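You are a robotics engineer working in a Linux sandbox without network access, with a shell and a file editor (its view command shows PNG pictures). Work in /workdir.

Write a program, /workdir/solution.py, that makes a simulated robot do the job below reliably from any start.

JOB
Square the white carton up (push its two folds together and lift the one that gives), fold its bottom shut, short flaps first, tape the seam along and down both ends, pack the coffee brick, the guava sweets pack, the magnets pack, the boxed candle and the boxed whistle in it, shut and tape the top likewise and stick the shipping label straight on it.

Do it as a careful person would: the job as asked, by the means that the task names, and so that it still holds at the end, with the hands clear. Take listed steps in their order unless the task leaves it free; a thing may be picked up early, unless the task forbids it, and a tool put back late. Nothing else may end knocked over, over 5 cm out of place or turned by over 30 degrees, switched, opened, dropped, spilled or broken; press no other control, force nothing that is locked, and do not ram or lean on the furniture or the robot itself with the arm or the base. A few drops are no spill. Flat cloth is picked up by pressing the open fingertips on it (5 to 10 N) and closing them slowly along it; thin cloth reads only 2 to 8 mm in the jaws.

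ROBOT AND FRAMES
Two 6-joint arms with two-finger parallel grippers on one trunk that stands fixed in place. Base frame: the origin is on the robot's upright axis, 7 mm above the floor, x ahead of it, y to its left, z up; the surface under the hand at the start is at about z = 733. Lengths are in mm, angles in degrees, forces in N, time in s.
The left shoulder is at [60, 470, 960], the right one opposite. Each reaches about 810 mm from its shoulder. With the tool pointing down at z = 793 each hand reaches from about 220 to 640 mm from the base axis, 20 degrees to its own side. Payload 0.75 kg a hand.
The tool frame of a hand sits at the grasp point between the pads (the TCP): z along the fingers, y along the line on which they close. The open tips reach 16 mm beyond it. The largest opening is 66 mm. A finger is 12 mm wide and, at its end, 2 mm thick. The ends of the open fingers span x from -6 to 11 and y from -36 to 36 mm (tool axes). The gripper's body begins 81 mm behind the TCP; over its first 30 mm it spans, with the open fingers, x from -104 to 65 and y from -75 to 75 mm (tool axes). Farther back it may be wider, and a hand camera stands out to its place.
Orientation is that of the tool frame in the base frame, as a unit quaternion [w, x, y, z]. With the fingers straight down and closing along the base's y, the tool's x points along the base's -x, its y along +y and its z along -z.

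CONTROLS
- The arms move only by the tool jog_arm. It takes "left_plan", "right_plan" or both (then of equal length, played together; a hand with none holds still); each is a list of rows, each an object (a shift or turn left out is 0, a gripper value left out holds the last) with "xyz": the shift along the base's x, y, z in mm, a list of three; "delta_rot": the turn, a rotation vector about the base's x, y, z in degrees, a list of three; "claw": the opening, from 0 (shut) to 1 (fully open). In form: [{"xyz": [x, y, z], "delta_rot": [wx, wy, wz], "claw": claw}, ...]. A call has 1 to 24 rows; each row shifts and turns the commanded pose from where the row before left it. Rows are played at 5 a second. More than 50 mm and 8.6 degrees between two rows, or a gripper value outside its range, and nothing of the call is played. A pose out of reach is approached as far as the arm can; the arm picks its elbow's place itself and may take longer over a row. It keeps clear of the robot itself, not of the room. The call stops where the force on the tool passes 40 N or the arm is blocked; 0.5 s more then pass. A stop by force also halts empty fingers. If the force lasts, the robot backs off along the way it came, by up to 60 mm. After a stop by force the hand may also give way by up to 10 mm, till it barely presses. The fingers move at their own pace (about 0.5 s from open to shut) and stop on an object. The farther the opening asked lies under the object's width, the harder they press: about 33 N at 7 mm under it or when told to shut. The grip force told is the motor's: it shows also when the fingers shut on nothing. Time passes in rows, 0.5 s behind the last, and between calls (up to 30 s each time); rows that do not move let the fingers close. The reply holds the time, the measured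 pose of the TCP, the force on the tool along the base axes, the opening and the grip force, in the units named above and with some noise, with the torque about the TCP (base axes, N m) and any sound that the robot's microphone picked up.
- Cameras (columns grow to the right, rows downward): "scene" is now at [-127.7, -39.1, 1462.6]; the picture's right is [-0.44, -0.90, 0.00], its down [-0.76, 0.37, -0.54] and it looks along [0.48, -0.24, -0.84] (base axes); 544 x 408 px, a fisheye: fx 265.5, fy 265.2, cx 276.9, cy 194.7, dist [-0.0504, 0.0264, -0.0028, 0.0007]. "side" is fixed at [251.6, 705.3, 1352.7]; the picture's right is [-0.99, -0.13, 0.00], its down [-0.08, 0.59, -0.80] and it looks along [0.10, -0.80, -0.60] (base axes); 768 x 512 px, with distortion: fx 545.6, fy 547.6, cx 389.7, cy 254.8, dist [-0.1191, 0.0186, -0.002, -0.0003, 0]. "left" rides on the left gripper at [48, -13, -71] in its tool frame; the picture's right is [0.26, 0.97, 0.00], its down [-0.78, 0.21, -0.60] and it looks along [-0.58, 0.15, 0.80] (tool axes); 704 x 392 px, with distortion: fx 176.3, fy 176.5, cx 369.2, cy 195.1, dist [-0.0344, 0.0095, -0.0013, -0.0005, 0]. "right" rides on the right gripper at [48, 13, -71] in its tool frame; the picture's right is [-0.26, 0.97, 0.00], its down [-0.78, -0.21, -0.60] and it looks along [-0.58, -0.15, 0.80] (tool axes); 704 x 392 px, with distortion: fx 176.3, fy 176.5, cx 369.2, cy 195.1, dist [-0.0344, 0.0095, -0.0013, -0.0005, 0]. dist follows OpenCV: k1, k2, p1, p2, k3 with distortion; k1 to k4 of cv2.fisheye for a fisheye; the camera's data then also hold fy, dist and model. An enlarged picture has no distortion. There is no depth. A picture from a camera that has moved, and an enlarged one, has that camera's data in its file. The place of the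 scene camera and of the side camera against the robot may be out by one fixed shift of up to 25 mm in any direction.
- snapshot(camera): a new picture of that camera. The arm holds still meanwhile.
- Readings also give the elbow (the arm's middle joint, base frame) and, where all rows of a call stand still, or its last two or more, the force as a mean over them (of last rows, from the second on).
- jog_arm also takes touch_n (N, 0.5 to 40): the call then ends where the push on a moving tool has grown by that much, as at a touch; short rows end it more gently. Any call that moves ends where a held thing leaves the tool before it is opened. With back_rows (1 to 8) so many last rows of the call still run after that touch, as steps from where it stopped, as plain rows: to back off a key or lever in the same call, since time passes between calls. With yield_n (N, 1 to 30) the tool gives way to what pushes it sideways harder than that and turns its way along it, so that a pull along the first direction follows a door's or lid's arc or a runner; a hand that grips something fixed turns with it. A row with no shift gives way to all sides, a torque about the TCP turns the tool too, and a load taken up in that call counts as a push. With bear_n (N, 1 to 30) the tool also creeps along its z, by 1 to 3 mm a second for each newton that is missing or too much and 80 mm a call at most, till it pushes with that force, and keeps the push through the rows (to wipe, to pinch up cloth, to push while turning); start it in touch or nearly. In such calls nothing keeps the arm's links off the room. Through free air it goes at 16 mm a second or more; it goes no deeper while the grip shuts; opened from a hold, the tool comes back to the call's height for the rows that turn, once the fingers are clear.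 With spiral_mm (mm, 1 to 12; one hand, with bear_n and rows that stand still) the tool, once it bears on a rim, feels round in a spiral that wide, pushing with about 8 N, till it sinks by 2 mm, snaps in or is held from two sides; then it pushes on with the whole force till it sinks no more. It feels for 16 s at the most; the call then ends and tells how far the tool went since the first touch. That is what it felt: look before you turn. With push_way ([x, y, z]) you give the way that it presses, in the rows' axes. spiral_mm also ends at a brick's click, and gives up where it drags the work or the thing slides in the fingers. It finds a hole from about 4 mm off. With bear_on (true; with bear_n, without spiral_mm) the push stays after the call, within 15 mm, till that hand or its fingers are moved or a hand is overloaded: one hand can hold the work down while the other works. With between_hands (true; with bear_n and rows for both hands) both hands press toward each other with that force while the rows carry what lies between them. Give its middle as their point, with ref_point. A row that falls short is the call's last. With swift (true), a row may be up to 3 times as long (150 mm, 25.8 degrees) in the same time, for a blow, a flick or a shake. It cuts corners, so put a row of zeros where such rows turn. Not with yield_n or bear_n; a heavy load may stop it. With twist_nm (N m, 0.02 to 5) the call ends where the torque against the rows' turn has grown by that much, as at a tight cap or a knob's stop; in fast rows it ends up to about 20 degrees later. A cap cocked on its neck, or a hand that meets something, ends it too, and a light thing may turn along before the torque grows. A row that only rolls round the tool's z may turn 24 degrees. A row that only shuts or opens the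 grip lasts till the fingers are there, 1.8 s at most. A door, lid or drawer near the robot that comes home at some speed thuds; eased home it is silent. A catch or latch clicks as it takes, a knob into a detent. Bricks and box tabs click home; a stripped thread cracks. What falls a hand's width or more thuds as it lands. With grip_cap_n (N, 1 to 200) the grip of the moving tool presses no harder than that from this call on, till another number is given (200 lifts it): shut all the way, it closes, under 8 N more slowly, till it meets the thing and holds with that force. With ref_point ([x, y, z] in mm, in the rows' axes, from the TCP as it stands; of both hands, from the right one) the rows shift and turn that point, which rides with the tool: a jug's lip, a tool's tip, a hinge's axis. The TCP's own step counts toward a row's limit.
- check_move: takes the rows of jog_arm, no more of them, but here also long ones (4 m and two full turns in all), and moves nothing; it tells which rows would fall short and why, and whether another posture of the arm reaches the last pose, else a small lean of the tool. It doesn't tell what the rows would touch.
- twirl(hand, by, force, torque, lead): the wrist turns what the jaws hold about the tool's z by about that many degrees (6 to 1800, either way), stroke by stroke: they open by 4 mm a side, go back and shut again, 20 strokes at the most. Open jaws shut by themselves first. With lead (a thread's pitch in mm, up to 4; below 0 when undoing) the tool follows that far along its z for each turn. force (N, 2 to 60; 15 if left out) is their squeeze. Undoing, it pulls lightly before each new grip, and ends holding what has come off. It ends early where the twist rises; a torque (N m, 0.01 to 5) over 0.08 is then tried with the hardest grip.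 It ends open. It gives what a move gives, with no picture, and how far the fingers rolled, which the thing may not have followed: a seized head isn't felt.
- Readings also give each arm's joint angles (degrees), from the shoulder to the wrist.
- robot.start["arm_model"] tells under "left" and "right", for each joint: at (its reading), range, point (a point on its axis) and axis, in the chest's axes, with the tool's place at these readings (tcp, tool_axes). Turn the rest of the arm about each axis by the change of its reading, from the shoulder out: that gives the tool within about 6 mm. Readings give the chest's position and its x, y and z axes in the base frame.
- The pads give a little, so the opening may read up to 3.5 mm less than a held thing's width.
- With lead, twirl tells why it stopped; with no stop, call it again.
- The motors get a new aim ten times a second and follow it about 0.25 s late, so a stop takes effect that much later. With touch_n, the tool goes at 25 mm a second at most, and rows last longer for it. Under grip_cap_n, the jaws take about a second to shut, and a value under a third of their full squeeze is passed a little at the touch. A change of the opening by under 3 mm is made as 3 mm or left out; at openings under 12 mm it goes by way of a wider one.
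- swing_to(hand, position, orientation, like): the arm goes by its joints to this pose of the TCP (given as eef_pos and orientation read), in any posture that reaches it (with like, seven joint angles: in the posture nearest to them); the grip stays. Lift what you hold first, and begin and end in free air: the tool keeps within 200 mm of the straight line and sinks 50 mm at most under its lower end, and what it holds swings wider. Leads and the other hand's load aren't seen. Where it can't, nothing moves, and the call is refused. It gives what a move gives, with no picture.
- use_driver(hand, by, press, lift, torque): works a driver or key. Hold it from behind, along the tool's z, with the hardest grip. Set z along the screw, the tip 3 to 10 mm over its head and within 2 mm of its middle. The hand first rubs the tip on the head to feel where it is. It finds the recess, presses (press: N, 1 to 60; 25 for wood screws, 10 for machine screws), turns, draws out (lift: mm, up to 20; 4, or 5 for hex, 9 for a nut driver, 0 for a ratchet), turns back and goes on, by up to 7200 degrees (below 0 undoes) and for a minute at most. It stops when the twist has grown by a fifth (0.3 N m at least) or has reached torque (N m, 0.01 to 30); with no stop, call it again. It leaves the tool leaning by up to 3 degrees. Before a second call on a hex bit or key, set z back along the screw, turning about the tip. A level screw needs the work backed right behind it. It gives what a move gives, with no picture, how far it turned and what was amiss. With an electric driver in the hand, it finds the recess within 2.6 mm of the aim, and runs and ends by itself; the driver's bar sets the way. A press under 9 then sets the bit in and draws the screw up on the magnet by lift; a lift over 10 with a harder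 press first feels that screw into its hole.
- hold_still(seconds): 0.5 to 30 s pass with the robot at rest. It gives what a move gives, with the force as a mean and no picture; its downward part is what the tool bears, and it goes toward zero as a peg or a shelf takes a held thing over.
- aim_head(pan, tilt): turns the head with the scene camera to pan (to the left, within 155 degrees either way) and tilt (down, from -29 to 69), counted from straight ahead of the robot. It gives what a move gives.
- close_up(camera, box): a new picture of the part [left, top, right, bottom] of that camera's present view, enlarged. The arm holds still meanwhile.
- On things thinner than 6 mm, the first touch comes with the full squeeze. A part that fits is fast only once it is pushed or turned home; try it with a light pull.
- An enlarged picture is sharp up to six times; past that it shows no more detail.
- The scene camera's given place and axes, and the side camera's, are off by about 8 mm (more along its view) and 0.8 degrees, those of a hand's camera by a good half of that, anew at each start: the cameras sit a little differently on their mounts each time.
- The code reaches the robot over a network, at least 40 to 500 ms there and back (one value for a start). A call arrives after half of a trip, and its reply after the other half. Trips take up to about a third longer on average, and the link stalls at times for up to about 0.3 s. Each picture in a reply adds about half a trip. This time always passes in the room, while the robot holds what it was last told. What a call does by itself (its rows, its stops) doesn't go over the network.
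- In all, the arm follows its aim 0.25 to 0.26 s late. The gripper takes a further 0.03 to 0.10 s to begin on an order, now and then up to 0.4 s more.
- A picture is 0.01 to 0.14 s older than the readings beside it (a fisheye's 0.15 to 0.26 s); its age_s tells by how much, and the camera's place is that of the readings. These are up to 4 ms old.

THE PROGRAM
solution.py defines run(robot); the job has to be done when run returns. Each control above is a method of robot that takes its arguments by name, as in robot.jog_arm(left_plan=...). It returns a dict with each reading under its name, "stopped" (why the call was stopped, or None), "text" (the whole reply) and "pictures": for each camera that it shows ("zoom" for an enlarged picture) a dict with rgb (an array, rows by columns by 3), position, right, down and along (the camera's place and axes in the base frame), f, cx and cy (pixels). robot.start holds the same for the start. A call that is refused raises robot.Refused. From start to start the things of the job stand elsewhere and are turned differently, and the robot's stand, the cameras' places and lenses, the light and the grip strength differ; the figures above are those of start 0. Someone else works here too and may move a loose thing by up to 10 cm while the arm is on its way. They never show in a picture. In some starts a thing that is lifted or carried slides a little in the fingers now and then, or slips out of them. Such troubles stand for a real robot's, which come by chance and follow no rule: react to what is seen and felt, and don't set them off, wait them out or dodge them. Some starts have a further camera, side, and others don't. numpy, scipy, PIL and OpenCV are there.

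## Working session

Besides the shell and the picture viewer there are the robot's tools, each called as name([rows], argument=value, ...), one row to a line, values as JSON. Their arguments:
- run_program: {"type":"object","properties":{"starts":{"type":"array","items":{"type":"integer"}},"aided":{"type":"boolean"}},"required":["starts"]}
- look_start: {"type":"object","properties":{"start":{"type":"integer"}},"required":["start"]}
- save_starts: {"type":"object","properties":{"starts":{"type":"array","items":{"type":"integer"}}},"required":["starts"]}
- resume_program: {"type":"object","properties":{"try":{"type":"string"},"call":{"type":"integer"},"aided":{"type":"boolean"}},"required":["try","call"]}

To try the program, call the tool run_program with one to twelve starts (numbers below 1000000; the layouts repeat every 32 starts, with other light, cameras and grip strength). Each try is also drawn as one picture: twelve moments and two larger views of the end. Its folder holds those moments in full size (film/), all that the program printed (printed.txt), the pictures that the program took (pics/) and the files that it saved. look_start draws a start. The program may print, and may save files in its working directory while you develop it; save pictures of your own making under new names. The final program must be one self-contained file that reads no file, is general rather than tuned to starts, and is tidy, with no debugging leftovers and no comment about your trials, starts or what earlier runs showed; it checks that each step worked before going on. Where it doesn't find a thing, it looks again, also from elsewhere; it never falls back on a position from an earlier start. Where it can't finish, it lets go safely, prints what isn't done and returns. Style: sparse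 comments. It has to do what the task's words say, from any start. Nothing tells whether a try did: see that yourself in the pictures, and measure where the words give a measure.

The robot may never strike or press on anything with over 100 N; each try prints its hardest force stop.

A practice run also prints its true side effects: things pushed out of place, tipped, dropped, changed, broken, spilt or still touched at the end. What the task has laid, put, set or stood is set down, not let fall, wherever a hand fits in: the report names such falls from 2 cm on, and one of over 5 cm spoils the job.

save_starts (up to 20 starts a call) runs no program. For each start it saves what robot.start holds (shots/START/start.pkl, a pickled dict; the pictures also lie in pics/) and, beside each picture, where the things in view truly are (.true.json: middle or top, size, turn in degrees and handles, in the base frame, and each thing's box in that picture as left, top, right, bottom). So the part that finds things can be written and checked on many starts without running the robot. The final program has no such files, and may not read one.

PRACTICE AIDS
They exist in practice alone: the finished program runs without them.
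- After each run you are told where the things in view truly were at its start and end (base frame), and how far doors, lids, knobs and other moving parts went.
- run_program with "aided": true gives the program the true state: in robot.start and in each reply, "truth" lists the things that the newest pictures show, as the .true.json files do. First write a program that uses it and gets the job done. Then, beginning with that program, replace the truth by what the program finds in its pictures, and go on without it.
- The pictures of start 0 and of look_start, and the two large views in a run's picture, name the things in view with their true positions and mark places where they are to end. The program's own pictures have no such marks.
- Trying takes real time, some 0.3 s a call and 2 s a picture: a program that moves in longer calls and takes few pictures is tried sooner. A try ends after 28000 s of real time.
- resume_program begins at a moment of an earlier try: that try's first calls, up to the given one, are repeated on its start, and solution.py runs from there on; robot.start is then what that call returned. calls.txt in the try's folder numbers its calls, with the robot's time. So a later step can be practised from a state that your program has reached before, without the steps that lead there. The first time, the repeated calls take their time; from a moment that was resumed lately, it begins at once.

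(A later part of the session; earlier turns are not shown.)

```bash
cd /workdir && ls && wc -l src/*.py exp/*.py tools/*
```

```text
exp
old
pics
runs
shots
solution.py
src
start0
tools
view
   121 src/a_geometry.py
   269 src/b_arm.py
    82 src/c_camera.py
   156 src/d_calib.py
   200 src/e_room.py
   158 src/f_fit.py
    52 src/g_sight.py
    50 src/l_places.py
   174 src/m_job.py
   106 src/n_square.py
   138 src/o_carry.py
    92 src/p_flaps.py
   160 src/r_tape.py
   163 src/s_pack.py
    76 src/t_label.py
    27 src/u_main.py
     6 exp/full.py
    96 exp/harness.py
    74 exp/lib1.py
     8 tools/build.py
    38 tools/cal.py
     2 tools/d.sh
     8 tools/dry.py
    25 tools/dryall.py
    18 tools/fake.py
    18 tools/fmap.py
    11 tools/kp.py
     3 tools/l.sh
     4 tools/last.sh
    17 tools/layouts.py
    51 tools/load.py
    14 tools/mkjobs.py
    17 tools/mont.py
     5 tools/multi.sh
     4 tools/sub.py
     5 tools/tr.py
     7 tools/truth.py
    24 tools/vis.py
    25 tools/wmap.py
  2504 total
```

```bash
cd /workdir && cat src/a_geometry.py src/b_arm.py
```

```text
"""Square up, tape, pack, close and label a carton with two soft arms. Units: mm, degrees, N."""
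import itertools
from functools import partial

import cv2
import numpy as np
from scipy.ndimage import map_coordinates
from scipy.optimize import least_squares
from scipy.spatial.transform import Rotation

# ---------------------------------------------------------------- geometry

X, Y, Z = np.eye(3)
DOWN = np.diag([-1.0, 1.0, -1.0])
norm = np.linalg.norm


class Failed(Exception):
    pass


def vec(*values):
    return np.array(values, float)


def unit(v):
    return np.asarray(v, float) / norm(v)


def sin(a):
    return np.sin(np.radians(a))


def cos(a):
    return np.cos(np.radians(a))


def atan2(y, x):
    return np.degrees(np.arctan2(y, x))


def acos(c):
    return np.degrees(np.arccos(np.clip(c, -1, 1)))


def wrap(a, period=360):
    return (a + period / 2) % period - period / 2


def turning(i, j, a):
    """Turns axis i toward axis j, by one angle or by each of an array."""
    R = np.zeros(np.shape(a) + (3, 3))
    R[..., i, i] = R[..., j, j] = cos(a)
    R[..., j, i] = sin(a)
    R[..., i, j] = -R[..., j, i]
    R[..., 3 - i - j, 3 - i - j] = 1
    return R


rx, ry, rz = partial(turning, 1, 2), partial(turning, 2, 0), partial(turning, 0, 1)


def rot(w):
    return cv2.Rodrigues(np.radians(np.asarray(w, float)))[0]


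def rotvec(R):
    return np.degrees(cv2.Rodrigues(np.ascontiguousarray(R))[0][:, 0])


def pose(p=(0, 0, 0), R=None):
    T = np.eye(4)
    T[:3, 3] = p
    if R is not None:
        T[:3, :3] = R
    return T


def inv(T):
    return pose(-T[:3, :3].T @ T[:3, 3], T[:3, :3].T)


def apply(T, points):
    return np.asarray(points, float) @ T[:3, :3].T + T[:3, 3]


def shifted(T, d):
    return pose(T[:3, 3] + d, T[:3, :3])


def nudged(T, x):
    return pose(T[:3, 3] + x[:3], rot(x[3:6]) @ T[:3, :3])


def offset(A, B):
    """The shift and turn that nudge pose A to pose B."""
    return np.r_[B[:3, 3] - A[:3, 3], rotvec(B[:3, :3] @ A[:3, :3].T)]


def axes(z, y):
    z = unit(z)
    x = unit(np.cross(y, z))
    return np.stack([x, np.cross(z, x), z], 1)


def heading(v):
    return atan2(v[1], v[0])


def between(A, B, step=25.0, turn=5.0):
    d = offset(A, B)
    n = int(max(norm(d[:3]) / step, norm(d[3:]) / turn)) + 1
    return [nudged(A, d * (i + 1) / n) for i in range(n)]


def through(poses, step=25.0, turn=5.0):
    return [T for A, B in zip(poses, poses[1:]) for T in between(A, B, step, turn)]


def box_corners(size):
    return np.array(list(itertools.product((-0.5, 0.5), repeat=3))) * size
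# ---------------------------------------------------------------- arms

ELBOW = vec(59.55, 0, 300)
UPPER_ARM, FOREARM, HAND = norm(ELBOW), 300.0, 199.7
REACH = 594.0
JOINT_MIN = vec(-170, -100, 28, -171, -101, -171)
JOINT_MAX = vec(170, 67, 174, 171, 122, 171)
DEAD_BAND = vec(0.16, 0.97, 0.42, 0.12, 0.2, 0.15)
STIFFNESS = vec(2.5, 4.5, 4.0, 1.2, 1.5, 0.4)  # N m per degree
TIP = 16.0
OPENING = 66.0


class Arm:
    """Kinematics of one arm. Poses and joints are true ones; the motors read them `error` short."""

    held = np.zeros((0, 4))
    opening = OPENING
    strain = 0
    bends = (1, -1)

    def __init__(self, name, reply):
        self.name = name
        self.side = 1 if name == "left" else -1
        self.shoulder = vec(60, 470 * self.side, 960)
        self.error = np.zeros(6)
        self.mount = np.zeros(6)
        self.lean = np.zeros(6)
        self.load = None
        self.read(reply)
        self.command = self.forward(self.q + self.sag(self.q))
        self.aim = self.q

    def read(self, reply):
        w, x, y, z = reply[self.name + "_orientation"]
        self.read_pose = pose(reply[self.name + "_eef_pos"], Rotation.from_quat([x, y, z, w]).as_matrix())
        q = np.delete(reply[self.name + "_joint angles"], 2)
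        J = self.jacobian(q)[:3]
        miss = self.read_pose[:3, 3] - self.forward(q)[:3, 3]
        self.read_q = q + J.T @ np.linalg.solve(J @ J.T + np.eye(3), miss)
        self.width = reply[self.name + "_gripper_width"]
        self.force = np.array(reply[self.name + "_force"])

    @property
    def q(self):
        return self.read_q + self.error

    @property
    def pose(self):
        return self.forward(self.q)

    @property
    def target(self):
        return self.forward(self.aim)

    def chain(self, q):
        s, q = -self.side, np.transpose(q)
        waist = rz(s * q[0])
        elbow = self.shoulder + waist @ ry(q[1]) @ ELBOW
        forearm = waist @ ry(q[1] + q[2]) @ rz(s * q[3])
        wrist = elbow + FOREARM * forearm[..., 2]
        T = np.zeros(q.shape[1:] + (4, 4)) + np.eye(4)
        T[..., :3, :3] = forearm @ ry(q[4]) @ rz(s * q[5])
        T[..., :3, 3] = wrist + HAND * T[..., :3, 2]
        return waist, elbow, forearm, wrist, T

    def forward(self, q):
        return self.chain(q)[4]

    def jacobian(self, q):
        """Shift (mm) and turn (degrees) of the tool for one degree of each joint."""
        waist, elbow, forearm, wrist, T = self.chain(q)
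        s = -self.side
        about = np.array([s * Z, waist[:, 1], waist[:, 1], s * forearm[:, 2], forearm[:, 1], s * T[:3, 2]])
        levers = T[:3, 3] - np.array([self.shoulder, self.shoulder, elbow, wrist, wrist, wrist])
        return np.c_[np.radians(np.cross(about, levers)), about].T

    def joints(self, poses, bend):
        """Joints for poses with the wrist bent one way, or None if one is out of reach."""
        s, T = -self.side, np.array(poses)
        w = T[:, :3, 3] - HAND * T[:, :3, 2] - self.shoulder
        d = norm(w, axis=1)
        if d.max() > REACH:
            return None
        slope = acos(w[:, 2] / d)
        lift = acos((UPPER_ARM**2 + d * d - FOREARM**2) / (2 * UPPER_ARM * d))
        drop = acos((FOREARM**2 + d * d - UPPER_ARM**2) / (2 * FOREARM * d))
        shoulder = slope - lift - atan2(ELBOW[0], ELBOW[2])
        M = np.moveaxis(ry(-slope - drop) @ rz(-heading(w.T)) @ T[:, :3, :3], 0, 2)
        q = np.stack([s * heading(w.T), shoulder, slope + drop - shoulder, s * atan2(bend * M[1, 2], bend * M[0, 2]),
                      bend * acos(M[2, 2]), s * atan2(bend * M[2, 1], -bend * M[2, 0])], 1)
        return q if self.allows(q) else None

    def allows(self, q):
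        return np.all((q - self.error > JOINT_MIN) & (q - self.error < JOINT_MAX))

    def postures(self, T):
        return [q[0] for q in (self.joints([T], bend) for bend in self.bends) if q is not None]

    def track(self, poses, q=None):
        """Joints along a path of poses, or None where the arm cannot follow it."""
        q = self.aim if q is None else q
        path = self.joints(poses, np.sign(q[4]))
        if path is None or np.abs(np.diff(path, axis=0, prepend=[q])).max() > 40 or np.abs(path[:, 4]).min() < 6:
            return None
        return path

    def sag(self, q):
        """How far the joints have to be sent on to bear the arm's own weight."""
        waist, elbow, _, wrist, T = self.chain(q)
        out = np.diff([self.shoulder, elbow, wrist, T[:3, 3]], axis=0) @ waist[:, 0] / 300
        lift = self.jacobian(q)[2]
        return vec(0, out @ [-0.9, -0.8, -0.15], out @ [0, -0.35, -0.2], 0.125 * lift[3], 0.065 * lift[4],
                   -0.25 * self.side * T[2, 1])

    def give(self, q, force, point=(0, 0, 0)):
        """How far the joints yield to a force that acts at a point of the tool."""
        lever = self.forward(q)[:3, :3] @ point
        J = self.jacobian(q)
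        return (np.degrees(J[:3]).T @ force + J[3:].T @ np.cross(lever, force)) / 1000 / STIFFNESS

    def order(self, q, push):
        """The pose to command so that the joints come to q in spite of friction, load and push."""
        strain = np.zeros(6)
        if self.load is not None:
            strain += self.give(q, self.load[0] * Z, self.load[1])
        if push is not None:
            strain += self.give(q, push[:3], push[3:])
        self.lean = np.clip(self.lean + (q + strain - self.aim - self.strain) / (0.1 if push is None else 0.2), -1, 1)
        self.aim, self.strain = q, strain
        return self.forward(q - self.error + self.sag(q) + strain + DEAD_BAND * self.lean)

    def learn(self, gain=0.7):
        """A miss in free air tells that the robot's commanded pose is not quite where it is taken to be."""
        self.command = nudged(self.command, gain * offset(self.target, self.pose))


class Stroke:
    """Joints for each row of a move, with the opening (mm) and the push (force, tool point) to go with them."""

    def __init__(self, arm, joints, width=None, push=None):
        if joints is None:
            raise Failed(f"the {arm.name} arm does not reach")
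        self.arm, self.joints = arm, list(joints)
        self.widths = None if width is None else np.broadcast_to(width, len(self.joints))
        self.pushes = None if push is None else np.broadcast_to(push, (len(self.joints), 6))

    def order(self, i):
        i = min(i, len(self.joints) - 1)
        T = self.arm.order(self.joints[i], None if self.pushes is None else self.pushes[i])
        return T, None if self.widths is None else self.widths[i]


def stroke(arm, poses, width=None, push=None):
    return Stroke(arm, arm.track(poses), width, push)


def pushing(force, point=(0, 0, TIP)):
    return np.r_[force, point]


class Body:
    """The robot with its two arms and its cameras."""

    def __init__(self, robot):
        self.robot = robot
        self.left, self.right = self.arms = Arm("left", robot.start), Arm("right", robot.start)
        self.head_error, self.balance = np.zeros(6), {}
        self.views = {name: Picture(data) for name, data in robot.start["pictures"].items()}
        self.on_tool = {arm.name: inv(arm.read_pose) @ self.views[arm.name].pose for arm in self.arms}

    def other(self, arm):
        return self.right if arm is self.left else self.left

    def call(self, control, **arguments):
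        reply = getattr(self.robot, control)(**arguments)
        if "left_eef_pos" in reply:
            for arm in self.arms:
                arm.read(reply)
        return reply

    def play(self, *strokes, learn=True, **options):
        """Plays strokes together and returns the sounds heard."""
        orders, heard = [], ""
        last = [s.arm.command for s in strokes]
        for i in range(max(len(s.joints) for s in strokes)):
            goals = [s.order(i) for s in strokes]
            steps = [offset(A, B) for A, (B, _) in zip(last, goals)]
            n = int(max(max(norm(d[:3]) / 48, norm(d[3:]) / 8.4) for d in steps)) + 1
            orders += [[(nudged(A, d * (k + 1) / n), w) for A, d, (_, w) in zip(last, steps, goals)] for k in range(n)]
            last = [B for B, _ in goals]
        orders.append(orders[-1])
        for first in range(0, len(orders), 24):
            plans = {s.arm.name + "_plan": [self.row(s.arm, *both[k]) for both in orders[first:first + 24]]
                     for k, s in enumerate(strokes)}
            reply = self.call("jog_arm", **plans, **options)
            self.check(reply, [s.arm for s in strokes])
            heard += "".join(line for line in reply["text"].splitlines() if line.startswith("heard"))
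        for s in strokes:
            if learn and s.pushes is None:
                s.arm.learn()
        return heard

    @staticmethod
    def check(reply, arms):
        if reply["stopped"] or "out of reach" in reply["text"]:
            for arm in arms:
                arm.command, arm.aim = arm.read_pose, arm.q
            raise Failed(f"a move was stopped: {reply['stopped'] or 'out of reach'}")

    @staticmethod
    def row(arm, T, width):
        d = offset(arm.command, T)
        arm.command = T
        row = {"xyz": d[:3].tolist(), "delta_rot": d[3:].tolist()}
        if width is not None:
            arm.opening = width
            row["claw"] = float(np.clip(width / OPENING, 0, 1))
        return row

    def swing(self, arm, q):
        """Takes the wrist through its straight position, which rows cannot do."""
        T = arm.command = arm.order(q, None)
        x, y, z, w = Rotation.from_matrix(T[:3, :3]).as_quat()
        reply = self.call("swing_to", hand=arm.name, position=T[:3, 3].tolist(), orientation=[w, x, y, z],
                          like=np.insert(q - arm.error, 2, 0).tolist())
        self.check(reply, [arm])

    def settle(self, *arms, within=1.5, tries=4):
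        for _ in range(tries):
            off = [a for a in arms if norm(offset(a.pose, a.target) * [1, 1, 1, 2, 2, 2]) > within]
            if not off:
                break
            self.play(*[Stroke(a, [a.aim]) for a in off])

    def line(self, arm, *poses, step=25.0, turn=5.0, width=None, push=None, **options):
        return self.play(stroke(arm, through([arm.target, *poses], step, turn), width, push), **options)

    def lines(self, *goals, step=25.0, **options):
        return self.play(*[stroke(arm, between(arm.target, T, step)) for arm, T in goals], **options)

    def grip(self, arm, width, **options):
        arm.opening = width
        rows = [{"claw": float(np.clip(width / OPENING, 0, 1))}] * 3
        self.call("jog_arm", **{arm.name + "_plan": rows}, **options)

    def placed(self, camera, picture):
        """Puts a picture's camera where it truly is."""
        if camera == "scene":
            picture.pose = nudged(picture.read_pose, self.head_error)
        else:
            arm = getattr(self, camera)
            picture.read_q = arm.read_q
            picture.pose = arm.pose @ nudged(self.on_tool[camera], arm.mount)
        return picture

    def snapshot(self, camera):
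        self.views[camera] = Picture(self.call("snapshot", camera=camera)["pictures"][camera])
        return self.placed(camera, self.views[camera].copy())

    def close_up(self, camera, points):
        """An enlarged picture that holds these points."""
        view = self.placed(camera, self.views[camera].copy())
        size = vec(*view.rgb.shape[1::-1])
        uv = np.clip(view.project(points), 0, size)
        half = np.maximum(np.ptp(uv, axis=0) / 2, size / 12)
        middle = np.clip((uv.min(0) + uv.max(0)) / 2, half, size - half)
        box = [int(v) for v in np.r_[middle - half, middle + half]]
        return self.placed(camera, Picture(self.call("close_up", camera=camera, box=box)["pictures"]["zoom"]))
```

```bash
cd /workdir && cat src/c_camera.py src/d_calib.py src/e_room.py
```

```text
# ---------------------------------------------------------------- pictures


class Picture:
    def __init__(self, data):
        self.data = data
        self.rgb = np.ascontiguousarray(data["rgb"], np.uint8)
        self.focal = vec(data["f"], data.get("fy", data["f"]))
        self.centre = vec(data["cx"], data["cy"])
        self.dist = data.get("dist")
        R = np.stack([data["right"], data["down"], data["along"]], 1)
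        self.pose = self.read_pose = pose(data["position"], rot(rotvec(R)))
        self.read_q = None
        self.balanced = self.spheres = None
        self.boxes = []

    def copy(self):
        return Picture(self.data)

    @property
    def eye(self):
        return self.pose[:3, 3]

    def project(self, points, T=None):
        c = apply(inv(self.pose if T is None else T), points)
        depth = np.maximum(c[..., 2], 1e-3)
        x, y, k = c[..., 0] / depth, c[..., 1] / depth, self.dist
        r2 = x * x + y * y
        if k is not None and self.data.get("model") == "fisheye":
            r = np.sqrt(r2) + 1e-12
            t = np.arctan(r)
            scale = t * np.polyval([k[3], k[2], k[1], k[0], 1], t * t) / r
            x, y = x * scale, y * scale
        elif k is not None:
            r2 = np.minimum(r2, 9)
            scale = np.polyval([k[4], k[1], k[0], 1], r2)
            skew = 2 * (k[2] * np.clip(y, -3, 3) + k[3] * np.clip(x, -3, 3))
            x, y = x * (scale + skew) + k[3] * r2, y * (scale + skew) + k[2] * r2
        return np.stack([x, y], -1) * self.focal + self.centre

    def on_level(self, uv, z, T=None):
        """Where the rays through pixels of an enlarged picture meet a level plane."""
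        T = self.pose if T is None else T
        xy = (np.asarray(uv, float) - self.centre) / self.focal
        rays = np.concatenate([xy, np.ones_like(xy[..., :1])], -1) @ T[:3, :3].T
        return T[:3, 3] + rays * ((z - T[2, 3]) / rays[..., 2:])

    def hidden(self, points):
        """Which points lie behind the robot or another thing."""
        rays = points.reshape(-1, 3) - self.eye
        length = norm(rays, axis=1)[:, None]
        centres, radii = self.spheres[0] - self.eye, self.spheres[1]
        distance = norm(centres, axis=1)
        along = np.float32(rays / length) @ np.float32(centres.T)
        hidden = ((along > np.sqrt(np.abs(distance**2 - radii**2))) & (along + radii / 2 < length) & (distance > radii + 12)).any(1)
        for T, size in self.boxes:
            hidden |= block(size, "", piece=9999).hit(T, self.eye, rays)[0] < 0.995
        return hidden.reshape(points.shape[:-1])

    def sample(self, points, image=None):
        uv = np.clip(self.project(points), -1e4, 1e4).astype(np.float32)
        return cv2.remap(self.rgb if image is None else image, uv[..., 0], uv[..., 1], cv2.INTER_CUBIC)


class Plan:
    """A grid on a level plane, for views from straight above."""

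    def __init__(self, z, low=(100, -750), high=(860, 620), cell=1.5):
        self.z, self.low, self.cell = z, vec(*low), cell
        rows, columns = np.indices(np.int32((vec(*high) - low) / cell))
        self.points = self.point(rows, columns)

    def point(self, row, column):
        return np.stack([self.low[0] + row * self.cell, self.low[1] + column * self.cell, 0.0 * row + self.z], -1)


def blur(image, sigma):
    return cv2.GaussianBlur(image, (0, 0), sigma)


def hsv(rgb):
    return np.moveaxis(cv2.cvtColor(rgb, cv2.COLOR_RGB2HSV).astype(float), -1, 0)
# ---------------------------------------------------------------- calibration on the table's grain

PARKED = vec(-5, -22, 104, 0, 98, 0)
SURVEY = [(30, 5, 110, 0, 60, 160), (52, 10, 115, -59, 41, 73), (18, 35, 66, 48, 100, 88), (12, 10, 120, 50, 72, -10),
          (0, 24, 80, 26, 100, -101), (61, 6, 119, -70, 61, -108)]
TABLE_PARTS = [box_corners([560, 410, 0]) + [480, y, 0] for y in (330, -70, -470)]
TIP_CORNERS = np.array([[x, y, TIP] for y in (-33.0, 33.0) for x in (8.2, -1.5)])


def grain(picture, plan):
    """The table's grain seen from above, and where it shows."""
    view = picture.sample(plan.points)
    h, s, v = hsv(blur(view, 2))
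    uv = picture.project(plan.points)
    a, b = np.gradient(uv, axis=0), np.gradient(uv, axis=1)
    sharp = np.abs(a[..., 0] * b[..., 1] - a[..., 1] * b[..., 0]) > 0.15 * plan.cell**2
    wood = (h >= 7) & (h <= 21) & (s > 55) & (s < 200) & (v > 45) & sharp
    wood = cv2.erode(wood.astype(np.float32), np.ones((7, 7)))
    light = np.log(view.astype(np.float32).sum(2) + 10)
    detail = blur(light, 0.8) - blur(light * wood, 3.5) / (blur(wood, 3.5) + 1e-4)
    return np.tanh(detail / 0.05) * wood, wood


def match_grain(picture, plan, reference, half, search, least):
    """Pairs of table points: where a patch lies by this picture, and where by the reference."""
    detail, wood = grain(picture, plan)
    cover = cv2.blur(wood, (2 * half + 1, 2 * half + 1))
    padded = np.pad(reference, search)
    pairs = []
    for i, j in itertools.product(*[range(half, n - half, 11) for n in wood.shape]):
        if cover[i, j] < 0.7:
            continue
        window = padded[i - half:i + half + 1 + 2 * search, j - half:j + half + 1 + 2 * search]
        score = cv2.matchTemplate(window, detail[i - half:i + half + 1, j - half:j + half + 1], cv2.TM_CCORR_NORMED)
        _, top, _, (c, r) = cv2.minMaxLoc(score)
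        if least < top < 0.999 and 0 < min(r, c) and max(r, c) < 2 * search:
            dr, dc = peak(*score[r - 1:r + 2, c]), peak(*score[r, c - 1:c + 2])
            pairs.append([plan.point(i, j), plan.point(i + r + dr - search, j + c + dc - search)])
    return np.array(pairs).reshape(-1, 2, 3)


def peak(before, top, after):
    return (before - after) / (2 * (before + after - 2 * top) - 1e-9)


def register(picture, plan, reference):
    """Pixels of a hand's picture with their table points in the reference, or None."""
    start, x = picture.pose, np.zeros(6)
    for half, search, least, slack, trust in ((20, 46, 0.35, 5, 3), (16, 8, 0.4, 2.5, 10), (14, 3, 0.5, 2, 100)):
        pairs = match_grain(picture, plan, reference, half, search, least)
        if len(pairs) < 20:
            return None
        model = cv2.estimateAffine2D if search > 20 else cv2.findHomography
        good = model(pairs[:, 0, :2].copy(), pairs[:, 1, :2].copy(), method=cv2.RANSAC, ransacReprojThreshold=slack)[1]
        pairs = pairs[good[:, 0] > 0]
        if len(pairs) < 12:
            return None
        pixels, points = picture.project(pairs[:, 0]), pairs[:, 1]
        x = least_squares(lambda x: np.r_[(picture.project(points, nudged(start, x)) - pixels).ravel(),
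                                          x * [1, 1, 1, 3, 3, 3] / trust], x, loss="soft_l1").x
        picture.pose = nudged(start, x)
    return (pixels, points) if len(pairs) >= 45 else None


def find_tips(pictures, tool_in_camera):
    """The corners of the open fingertips, which stay dark in all of a hand's pictures."""
    light = np.max([p.rgb.max(2) for p in pictures], 0)
    light = cv2.resize(light, None, fx=4, fy=4, interpolation=cv2.INTER_CUBIC)
    nominal = pictures[0].project(TIP_CORNERS, inv(tool_in_camera))
    u, v = np.int32(4 * nominal.mean(0))
    near = light[max(v - 150, 0):v + 150, max(u - 400, 0):u + 400]
    _, labels, stats, _ = cv2.connectedComponentsWithStats(np.uint8(light < np.percentile(near, [5, 60]) @ [0.6, 0.4]))
    rows, columns = np.nonzero((labels > 0) & (stats[labels, cv2.CC_STAT_AREA] > 30000))
    dark = (np.c_[columns, rows] - 1.5) / 4
    corners = []
    for corner, guess in zip(TIP_CORNERS, nominal):
        sx, sy = np.sign(corner[:2])
        edges = [-sx * X, vec(0.35 * sx, 0.4 * sy * (sx > 0), -1)]
        ends = pictures[0].project(corner + np.array(edges), inv(tool_in_camera))
        outward = -unit(unit(ends[0] - guess) + unit(ends[1] - guess))
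        close = dark[norm(dark - guess, axis=1) < 35]
        if len(close) < 100:
            return None
        corners.append(close[np.argsort(close @ outward)[-4:]].mean(0) + 0.5 * outward)
    return np.array(corners)


def solve_calibration(body, scene, plan, sightings, tips):
    """Fits the head camera's place, the table's height and each arm's joint and camera errors."""
    spread = np.r_[[20] * 3, [1] * 3, 30, np.tile([1, 0.7, 0.7, 2, 1.5, 2, 4, 4, 4, 0.35, 0.35, 0.35], 2)]
    sightings = [(arm, picture, pixels[::len(pixels) // 45], scene.project(points[::len(pixels) // 45]))
                 for arm, picture, pixels, points in sightings]

    def misses(x):
        own = {arm: x[7 + 12 * k:19 + 12 * k] for k, arm in enumerate(body.arms)}
        mount = {arm: nudged(body.on_tool[arm.name], own[arm][6:]) for arm in body.arms}
        out = []
        for arm, picture, pixels, in_scene in sightings:
            points = scene.on_level(in_scene, plan.z + x[6], nudged(scene.read_pose, x[:6]))
            camera = arm.forward(picture.read_q + own[arm][:6]) @ mount[arm]
            out.append(0.5 * (picture.project(points, camera) - pixels).ravel())
        for arm, corners in tips.items():
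            if corners is not None:
                out.append(2 * (body.views[arm.name].project(TIP_CORNERS, mount[arm]) - corners).ravel())
        return out

    x = np.zeros(31)
    for loss in ("soft_l1", "cauchy"):
        x = least_squares(lambda x: np.concatenate(misses(x) + [x / spread]), x, loss=loss, f_scale=2, x_scale=spread).x
    body.head_error = x[:6]
    for k, arm in enumerate(body.arms):
        arm.aim = arm.aim - arm.error + x[7 + 12 * k:13 + 12 * k]
        arm.error, arm.mount = x[7 + 12 * k:13 + 12 * k], x[13 + 12 * k:19 + 12 * k]
    return plan.z + x[6], [2 * m.std() for m in misses(x)]


def joint_line(q0, q1, step=5.0):
    weights = vec(1.3, 1.3, 1.2, 0.8, 0.8, 0.7)
    n = int(norm((q1 - q0) * weights) / step) + 1
    return [q0 + (q1 - q0) * (i + 1) / n for i in range(n)]


def white_balance(pictures):
    colours = np.concatenate([p.rgb.reshape(-1, 1, 3) for p in pictures])
    h, s, v = hsv(colours)
    return WOOD / np.median(colours[(h >= 10) & (h <= 20) & (s > 70) & (s < 170) & (v > 60)], 0)


def calibrate(body):
    """Finds the errors of the arms and the cameras, and returns the table's height."""
    body.play(*[Stroke(a, joint_line(a.aim, PARKED), OPENING) for a in body.arms])
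    body.call("aim_head", pan=0, tilt=55)
    body.call("hold_still", seconds=0.6)
    body.snapshot("scene")
    plan = Plan(741.0)
    scenes = [body.close_up("scene", part + plan.z * Z) for part in TABLE_PARTS]
    details, woods = zip(*[grain(p, plan) for p in scenes])
    reference = sum(details) / np.maximum(sum(woods), 1)
    pictures, sightings = {a: [] for a in body.arms}, []
    for q in SURVEY:
        body.play(*[Stroke(a, joint_line(a.aim, vec(*q)) + [vec(*q)] * 2) for a in body.arms])
        for arm in body.arms:
            picture = body.snapshot(arm.name)
            pictures[arm].append(picture)
            found = register(picture, plan, reference)
            if found:
                sightings.append((arm, picture, *found))
    body.play(*[Stroke(a, joint_line(a.aim, PARKED)) for a in body.arms])
    if min(sum(s[0] is a for s in sightings) for a in body.arms) < 3:
        raise Failed("the hands' cameras could not be matched to the table")
    tips = {a: find_tips(pictures[a], inv(body.on_tool[a.name])) for a in body.arms}
    table, misses = solve_calibration(body, scenes[1], plan, sightings, tips)
    log("calib", table, [len(s[2]) for s in sightings], np.array(misses), body.head_error, body.left.error, body.right.error)
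    keep("calib", body, scenes, plan.z, sightings, tips)
    body.balance = {"scene": white_balance(scenes), **{a.name: white_balance(pictures[a]) for a in body.arms}}
    return table
# ---------------------------------------------------------------- shapes and free paths

FINGER = np.array([(3.3 - 3.3 * k + s * (2.5 + 13.5 * k), 1 + 15 * k, 14 - 64 * k, 2.2 + 8.3 * k)
                   for k in (0, 0.1, 0.22, 0.38, 0.56, 0.77, 1) for s in (-1, 1)] + [(-9, 17, -68, 12), (9, 17, -68, 12)])
PALM = np.array([(0, y, -90, 19) for y in (-62, -38, -13, 13, 38, 62)]
                + [(-12, 0, -115, 33), (-52, 0, -128, 18), (-89, 0, -119, 30), (0, 0, -160, 36), (0, 0, -200, 40)])
LENS = np.array([(53, -13, -85, 13), (32, -8, -88, 9)])
PLATFORM = (pose([-80, 0, 783]), vec(500, 1400, 100))


def arm_spheres(arm, q, width, bare=False):
    """Centres and radii of spheres that cover the arm, its hand and what it holds, for each row of joints."""
    _, elbow, _, wrist, T = arm.chain(np.atleast_2d(q))
    finger = FINGER + [0, width / 2, 0, 0]
    hand = np.vstack([finger, finger * [1, -1, 1, 1], PALM, LENS * [1, arm.side, 1, 1], Arm.held if bare else arm.held])
    links = np.r_[np.linspace(wrist, elbow, 8)[1:], np.linspace(elbow, arm.shoulder, 6)[1:4]].swapaxes(0, 1)
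    centres = hand[:, :3] @ T[:, :3, :3].swapaxes(1, 2) + T[:, None, :3, 3]
    return np.hstack([centres, links]), np.r_[hand[:, 3], [38] * 4, [50] * 6]


def gaps(centres, radii, boxes):
    """Distance of each sphere from the nearest box (pose, size), as far as it matters."""
    points, least = centres.reshape(-1, 3), np.full(centres.size // 3, 110.0)
    for T, size in boxes:
        near = ((points - T[:3, 3]) ** 2) @ np.ones(3) < (norm(size) / 2 + 110) ** 2
        d = np.abs(T[:3, :3].T @ (points[near] - T[:3, 3]).T) - size[:, None] / 2
        least[near] = np.minimum(least[near], norm(np.maximum(d, 0), axis=0) + np.minimum(d.max(0), 0))
    return least.reshape(centres.shape[:-1]) - radii


def gap_between(a, b):
    """The least distance of two sets of spheres, row by row."""
    squares = (a[0] ** 2).sum(2)[:, :, None] + (b[0] ** 2).sum(2)[:, None] - 2 * a[0] @ b[0].swapaxes(1, 2)
    return (np.sqrt(np.abs(squares)) - a[1][:, None] - b[1]).min((1, 2))


HALF_LENGTH, HALF_WIDTH, HALF_HEIGHT, FLAP, BOARD = 122.0, 87.0, 50.5, 86.5, 4.0


def hinge(k, end=1, skew=0):
    """Frame of a flap's hinge in the carton's (x along, z to the upper end): x out of the wall, z along the unfolded flap.

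    Flaps 0 and 2 are the short ones. The carton is square at a skew of 0 and flat at 88."""
    if k % 2:
        wall = pose((2 - k) * (rz(-skew) @ vec(0, HALF_WIDTH - 2, 0) + 2 * Y), rz(90 * k))
    else:
        wall = pose((1 - k) * HALF_LENGTH * X, rz(90 * k - skew))
    return wall @ pose(R=rx(90 - 90 * end)) @ pose((HALF_HEIGHT if k % 2 else HALF_HEIGHT - BOARD) * Z)


def carton_boxes(C, upper=(0, 0, 0, 0), lower=(0, 0, 0, 0), skew=0):
    boxes = []
    for k in range(4):
        span = 2 * (HALF_LENGTH if k % 2 else HALF_WIDTH) - BOARD
        top = hinge(k, 1, skew)
        boxes.append((C @ top @ pose(-top[2, 3] * Z), vec(BOARD, span + 2 * BOARD, 2 * top[2, 3])))
        for end, folds in ((1, upper), (-1, lower)):
            boxes.append((C @ hinge(k, end, skew) @ pose(R=ry(-folds[k])) @ pose(FLAP / 2 * Z), vec(BOARD, span, FLAP)))
    return boxes


def pointing(head, pitch, roll=0):
    """Tool axes for fingers that point along a heading and down by a pitch; unrolled, the small camera is below."""
    return rz(head) @ ry(90 + pitch) @ rz(roll)


def fingertip(point, R, y=0.0):
    return pose(point, R) @ pose([-3.3, -y, -TIP])


def backed(T, by):
    return T @ pose([0, 0, -by])


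def from_above(T, height):
    return [shifted(T, height * Z), T]


def joint_distance(a, b):
    return norm((a - b) * vec(1.3, 1.3, 1.2, 0.8, 0.8, 0.7), axis=-1)


def free_path(arm, goal, boxes, other, width, margin=25.0):
    """Corners of a path by the joints that keeps clear of the boxes and of the other arm's spheres."""

    def clearance(q):
        spheres = arm_spheres(arm, q, width)
        return np.minimum(gaps(*spheres, boxes).min(1), gap_between(spheres, other))

    def clear(a, b):
        line = np.array(joint_line(a, b, 2))
        needed = np.minimum(margin, np.min([c - 3 + joint_distance(line, end) for end, c in ends], 0))
        return all(np.all(clearance(line[::k]) > needed[::k]) for k in (8, 1))

    def near(q):
        if random.random() < 0.5:
            return q + random.normal(size=6) * vec(15, 12, 15, 30, 25, 30) + random.random() * (PARKED - q) * [0.5, 1, 1, 0, 0, 0]
        T = arm.forward(q)
        away = random.uniform(0, 130) * Z - random.uniform(0, 110) * T[:3, 2] + random.normal(size=3) * 12
        path = arm.track(between(T, shifted(T, away)), q)
        return q if path is None else path[-1]

    random = np.random.default_rng(0)
    ends = [(q, clearance(q)) for q in (arm.aim, goal)]
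    trees = [[arm.aim]], [[goal]]
    for k in range(500):
        mine, theirs = trees[k % 2], trees[1 - k % 2]
        path = mine[random.integers(len(mine))]
        q = near(path[-1]) if k else arm.aim
        if k and not (arm.allows(q) and abs(q[4]) > 20 and clear(path[-1], q)):
            continue
        mine.append(path + [q])
        for rest in sorted(theirs, key=lambda p: joint_distance(p[-1], q))[:3]:
            if clear(q, rest[-1]):
                found, corners = (mine[-1] + rest[::-1])[::1 - 2 * (k % 2)], []
                while len(found) > 1:
                    found = found[next(i for i in range(len(found) - 1, 0, -1) if i == 1 or clear(found[0], found[i])):]
                    corners.append(found[0])
                return corners
    return None


def travel(body, boxes, *goals):
    """Takes arms to (arm, joints, opening) through free air, together where they do not meet."""
    for order in (goals, goals[::-1]):
        at = {a: (a.aim, a.width) for a in body.arms}
        strokes = []
        for arm, goal, width in order:
            widest = max(arm.width, width or 0)
            corners = free_path(arm, goal, boxes, arm_spheres(body.other(arm), *at[body.other(arm)]), widest)
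            if corners is None:
                break
            rows = [q for a, b in zip([arm.aim] + corners, corners) for q in joint_line(a, b, 6.5) + [b]]
            late = np.linspace(-1, 2, len(rows)) > 0
            strokes.append(Stroke(arm, rows, None if width is None else np.where(late, width, arm.opening)))
            at[arm] = goal, widest
        else:
            break
    else:
        raise Failed("no free way for the " + " and ".join(g[0].name for g in goals) + " arm")
    flips = any(s.arm.aim[4] * q[4] < 0 for s in strokes for q in s.joints)
    if len(strokes) == 2 and not flips and all(
            gap_between(*[arm_spheres(s.arm, s.joints[min(i, len(s.joints) - 1)], OPENING) for s in strokes])[0] > 50
            for i in range(max(len(s.joints) for s in strokes))):
        body.play(*strokes)
        return
    for s in strokes:
        bends = [np.sign(q[4]) * (abs(q[4]) > 14 or q is s.joints[-1]) for q in s.joints]
        for bend, rows in itertools.groupby(range(len(bends)), bends.__getitem__):
            rows = list(rows)
            if bend * s.arm.aim[4] < 0:
                body.swing(s.arm, s.joints[rows[0]])
            if bend:
                body.play(Stroke(s.arm, [s.joints[i] for i in rows], None if s.widths is None else s.widths[rows]))


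def entry(arm, poses):
    """Joints at the first of these poses from which the arm can follow them all, or None."""
    path = [poses[0]] + through(poses)
    tracks = [np.array(t) for t in (arm.track(path, q) for q in arm.postures(poses[0])) if t is not None]

    def cost(t):
        return joint_distance(t[0], arm.aim) + 20 * max(0, np.abs(t[:, [3, 5]]).max() - 155)

    return min(tracks, key=cost)[0] if tracks else None


def ease(arm, joints, boxes, width, others=(), touching=()):
    """Scores a path: clear of boxes, the other arm's spheres, the joints' limits and the straight wrist.

    The fingertips may meet the `touching` boxes."""
    centres, radii = arm_spheres(arm, joints[np.unique(np.linspace(0, len(joints) - 1, 9).astype(int))], width)
    clear = min(15, gaps(centres, radii, boxes).min(), gaps(centres[:, radii > 8], radii[radii > 8], touching).min(),
                *[gap_between((centres, radii), other).min() - 5 for other in others])
    read = joints - arm.error
    room = np.minimum(read - JOINT_MIN - [0, 0, 5, 0, 0, 0], JOINT_MAX - read).min()
    straight = np.abs(joints[:, 4]).min()
    return (clear + 0.6 * min(room - 12, 0) + 0.6 * min(straight - 22, 0) - 3 * (joints[0, 4] * arm.aim[4] < 0)
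            - 0.01 * joint_distance(joints[0], arm.aim))


def ranked(arm, plan, choices, *surroundings, **more):
    """Score, arguments and first joints of each way to follow the poses that plan() gives, the easiest first."""
    found = []
    for choice in itertools.product(*choices):
        poses = plan(*choice)
        for q in arm.postures(poses[0]):
            joints = arm.track([poses[0]] + through(poses, 50, 12), q)
            if joints is not None:
                found.append((ease(arm, joints, *surroundings, **more), choice, q))
    return sorted(found, key=lambda f: -f[0])


def easiest(arm, plan, choices, *surroundings, **more):
    found = ranked(arm, plan, choices, *surroundings, **more)
    if not found:
        raise Failed(f"the {arm.name} arm does not reach")
    score, choice, q = found[0]
    log("easiest", arm.name, choice, score, ii(q), worst(arm, arm.track(plan(*choice)[:1] + through(plan(*choice), 50, 12), q), *surroundings[:2]))
    return choice, q
```

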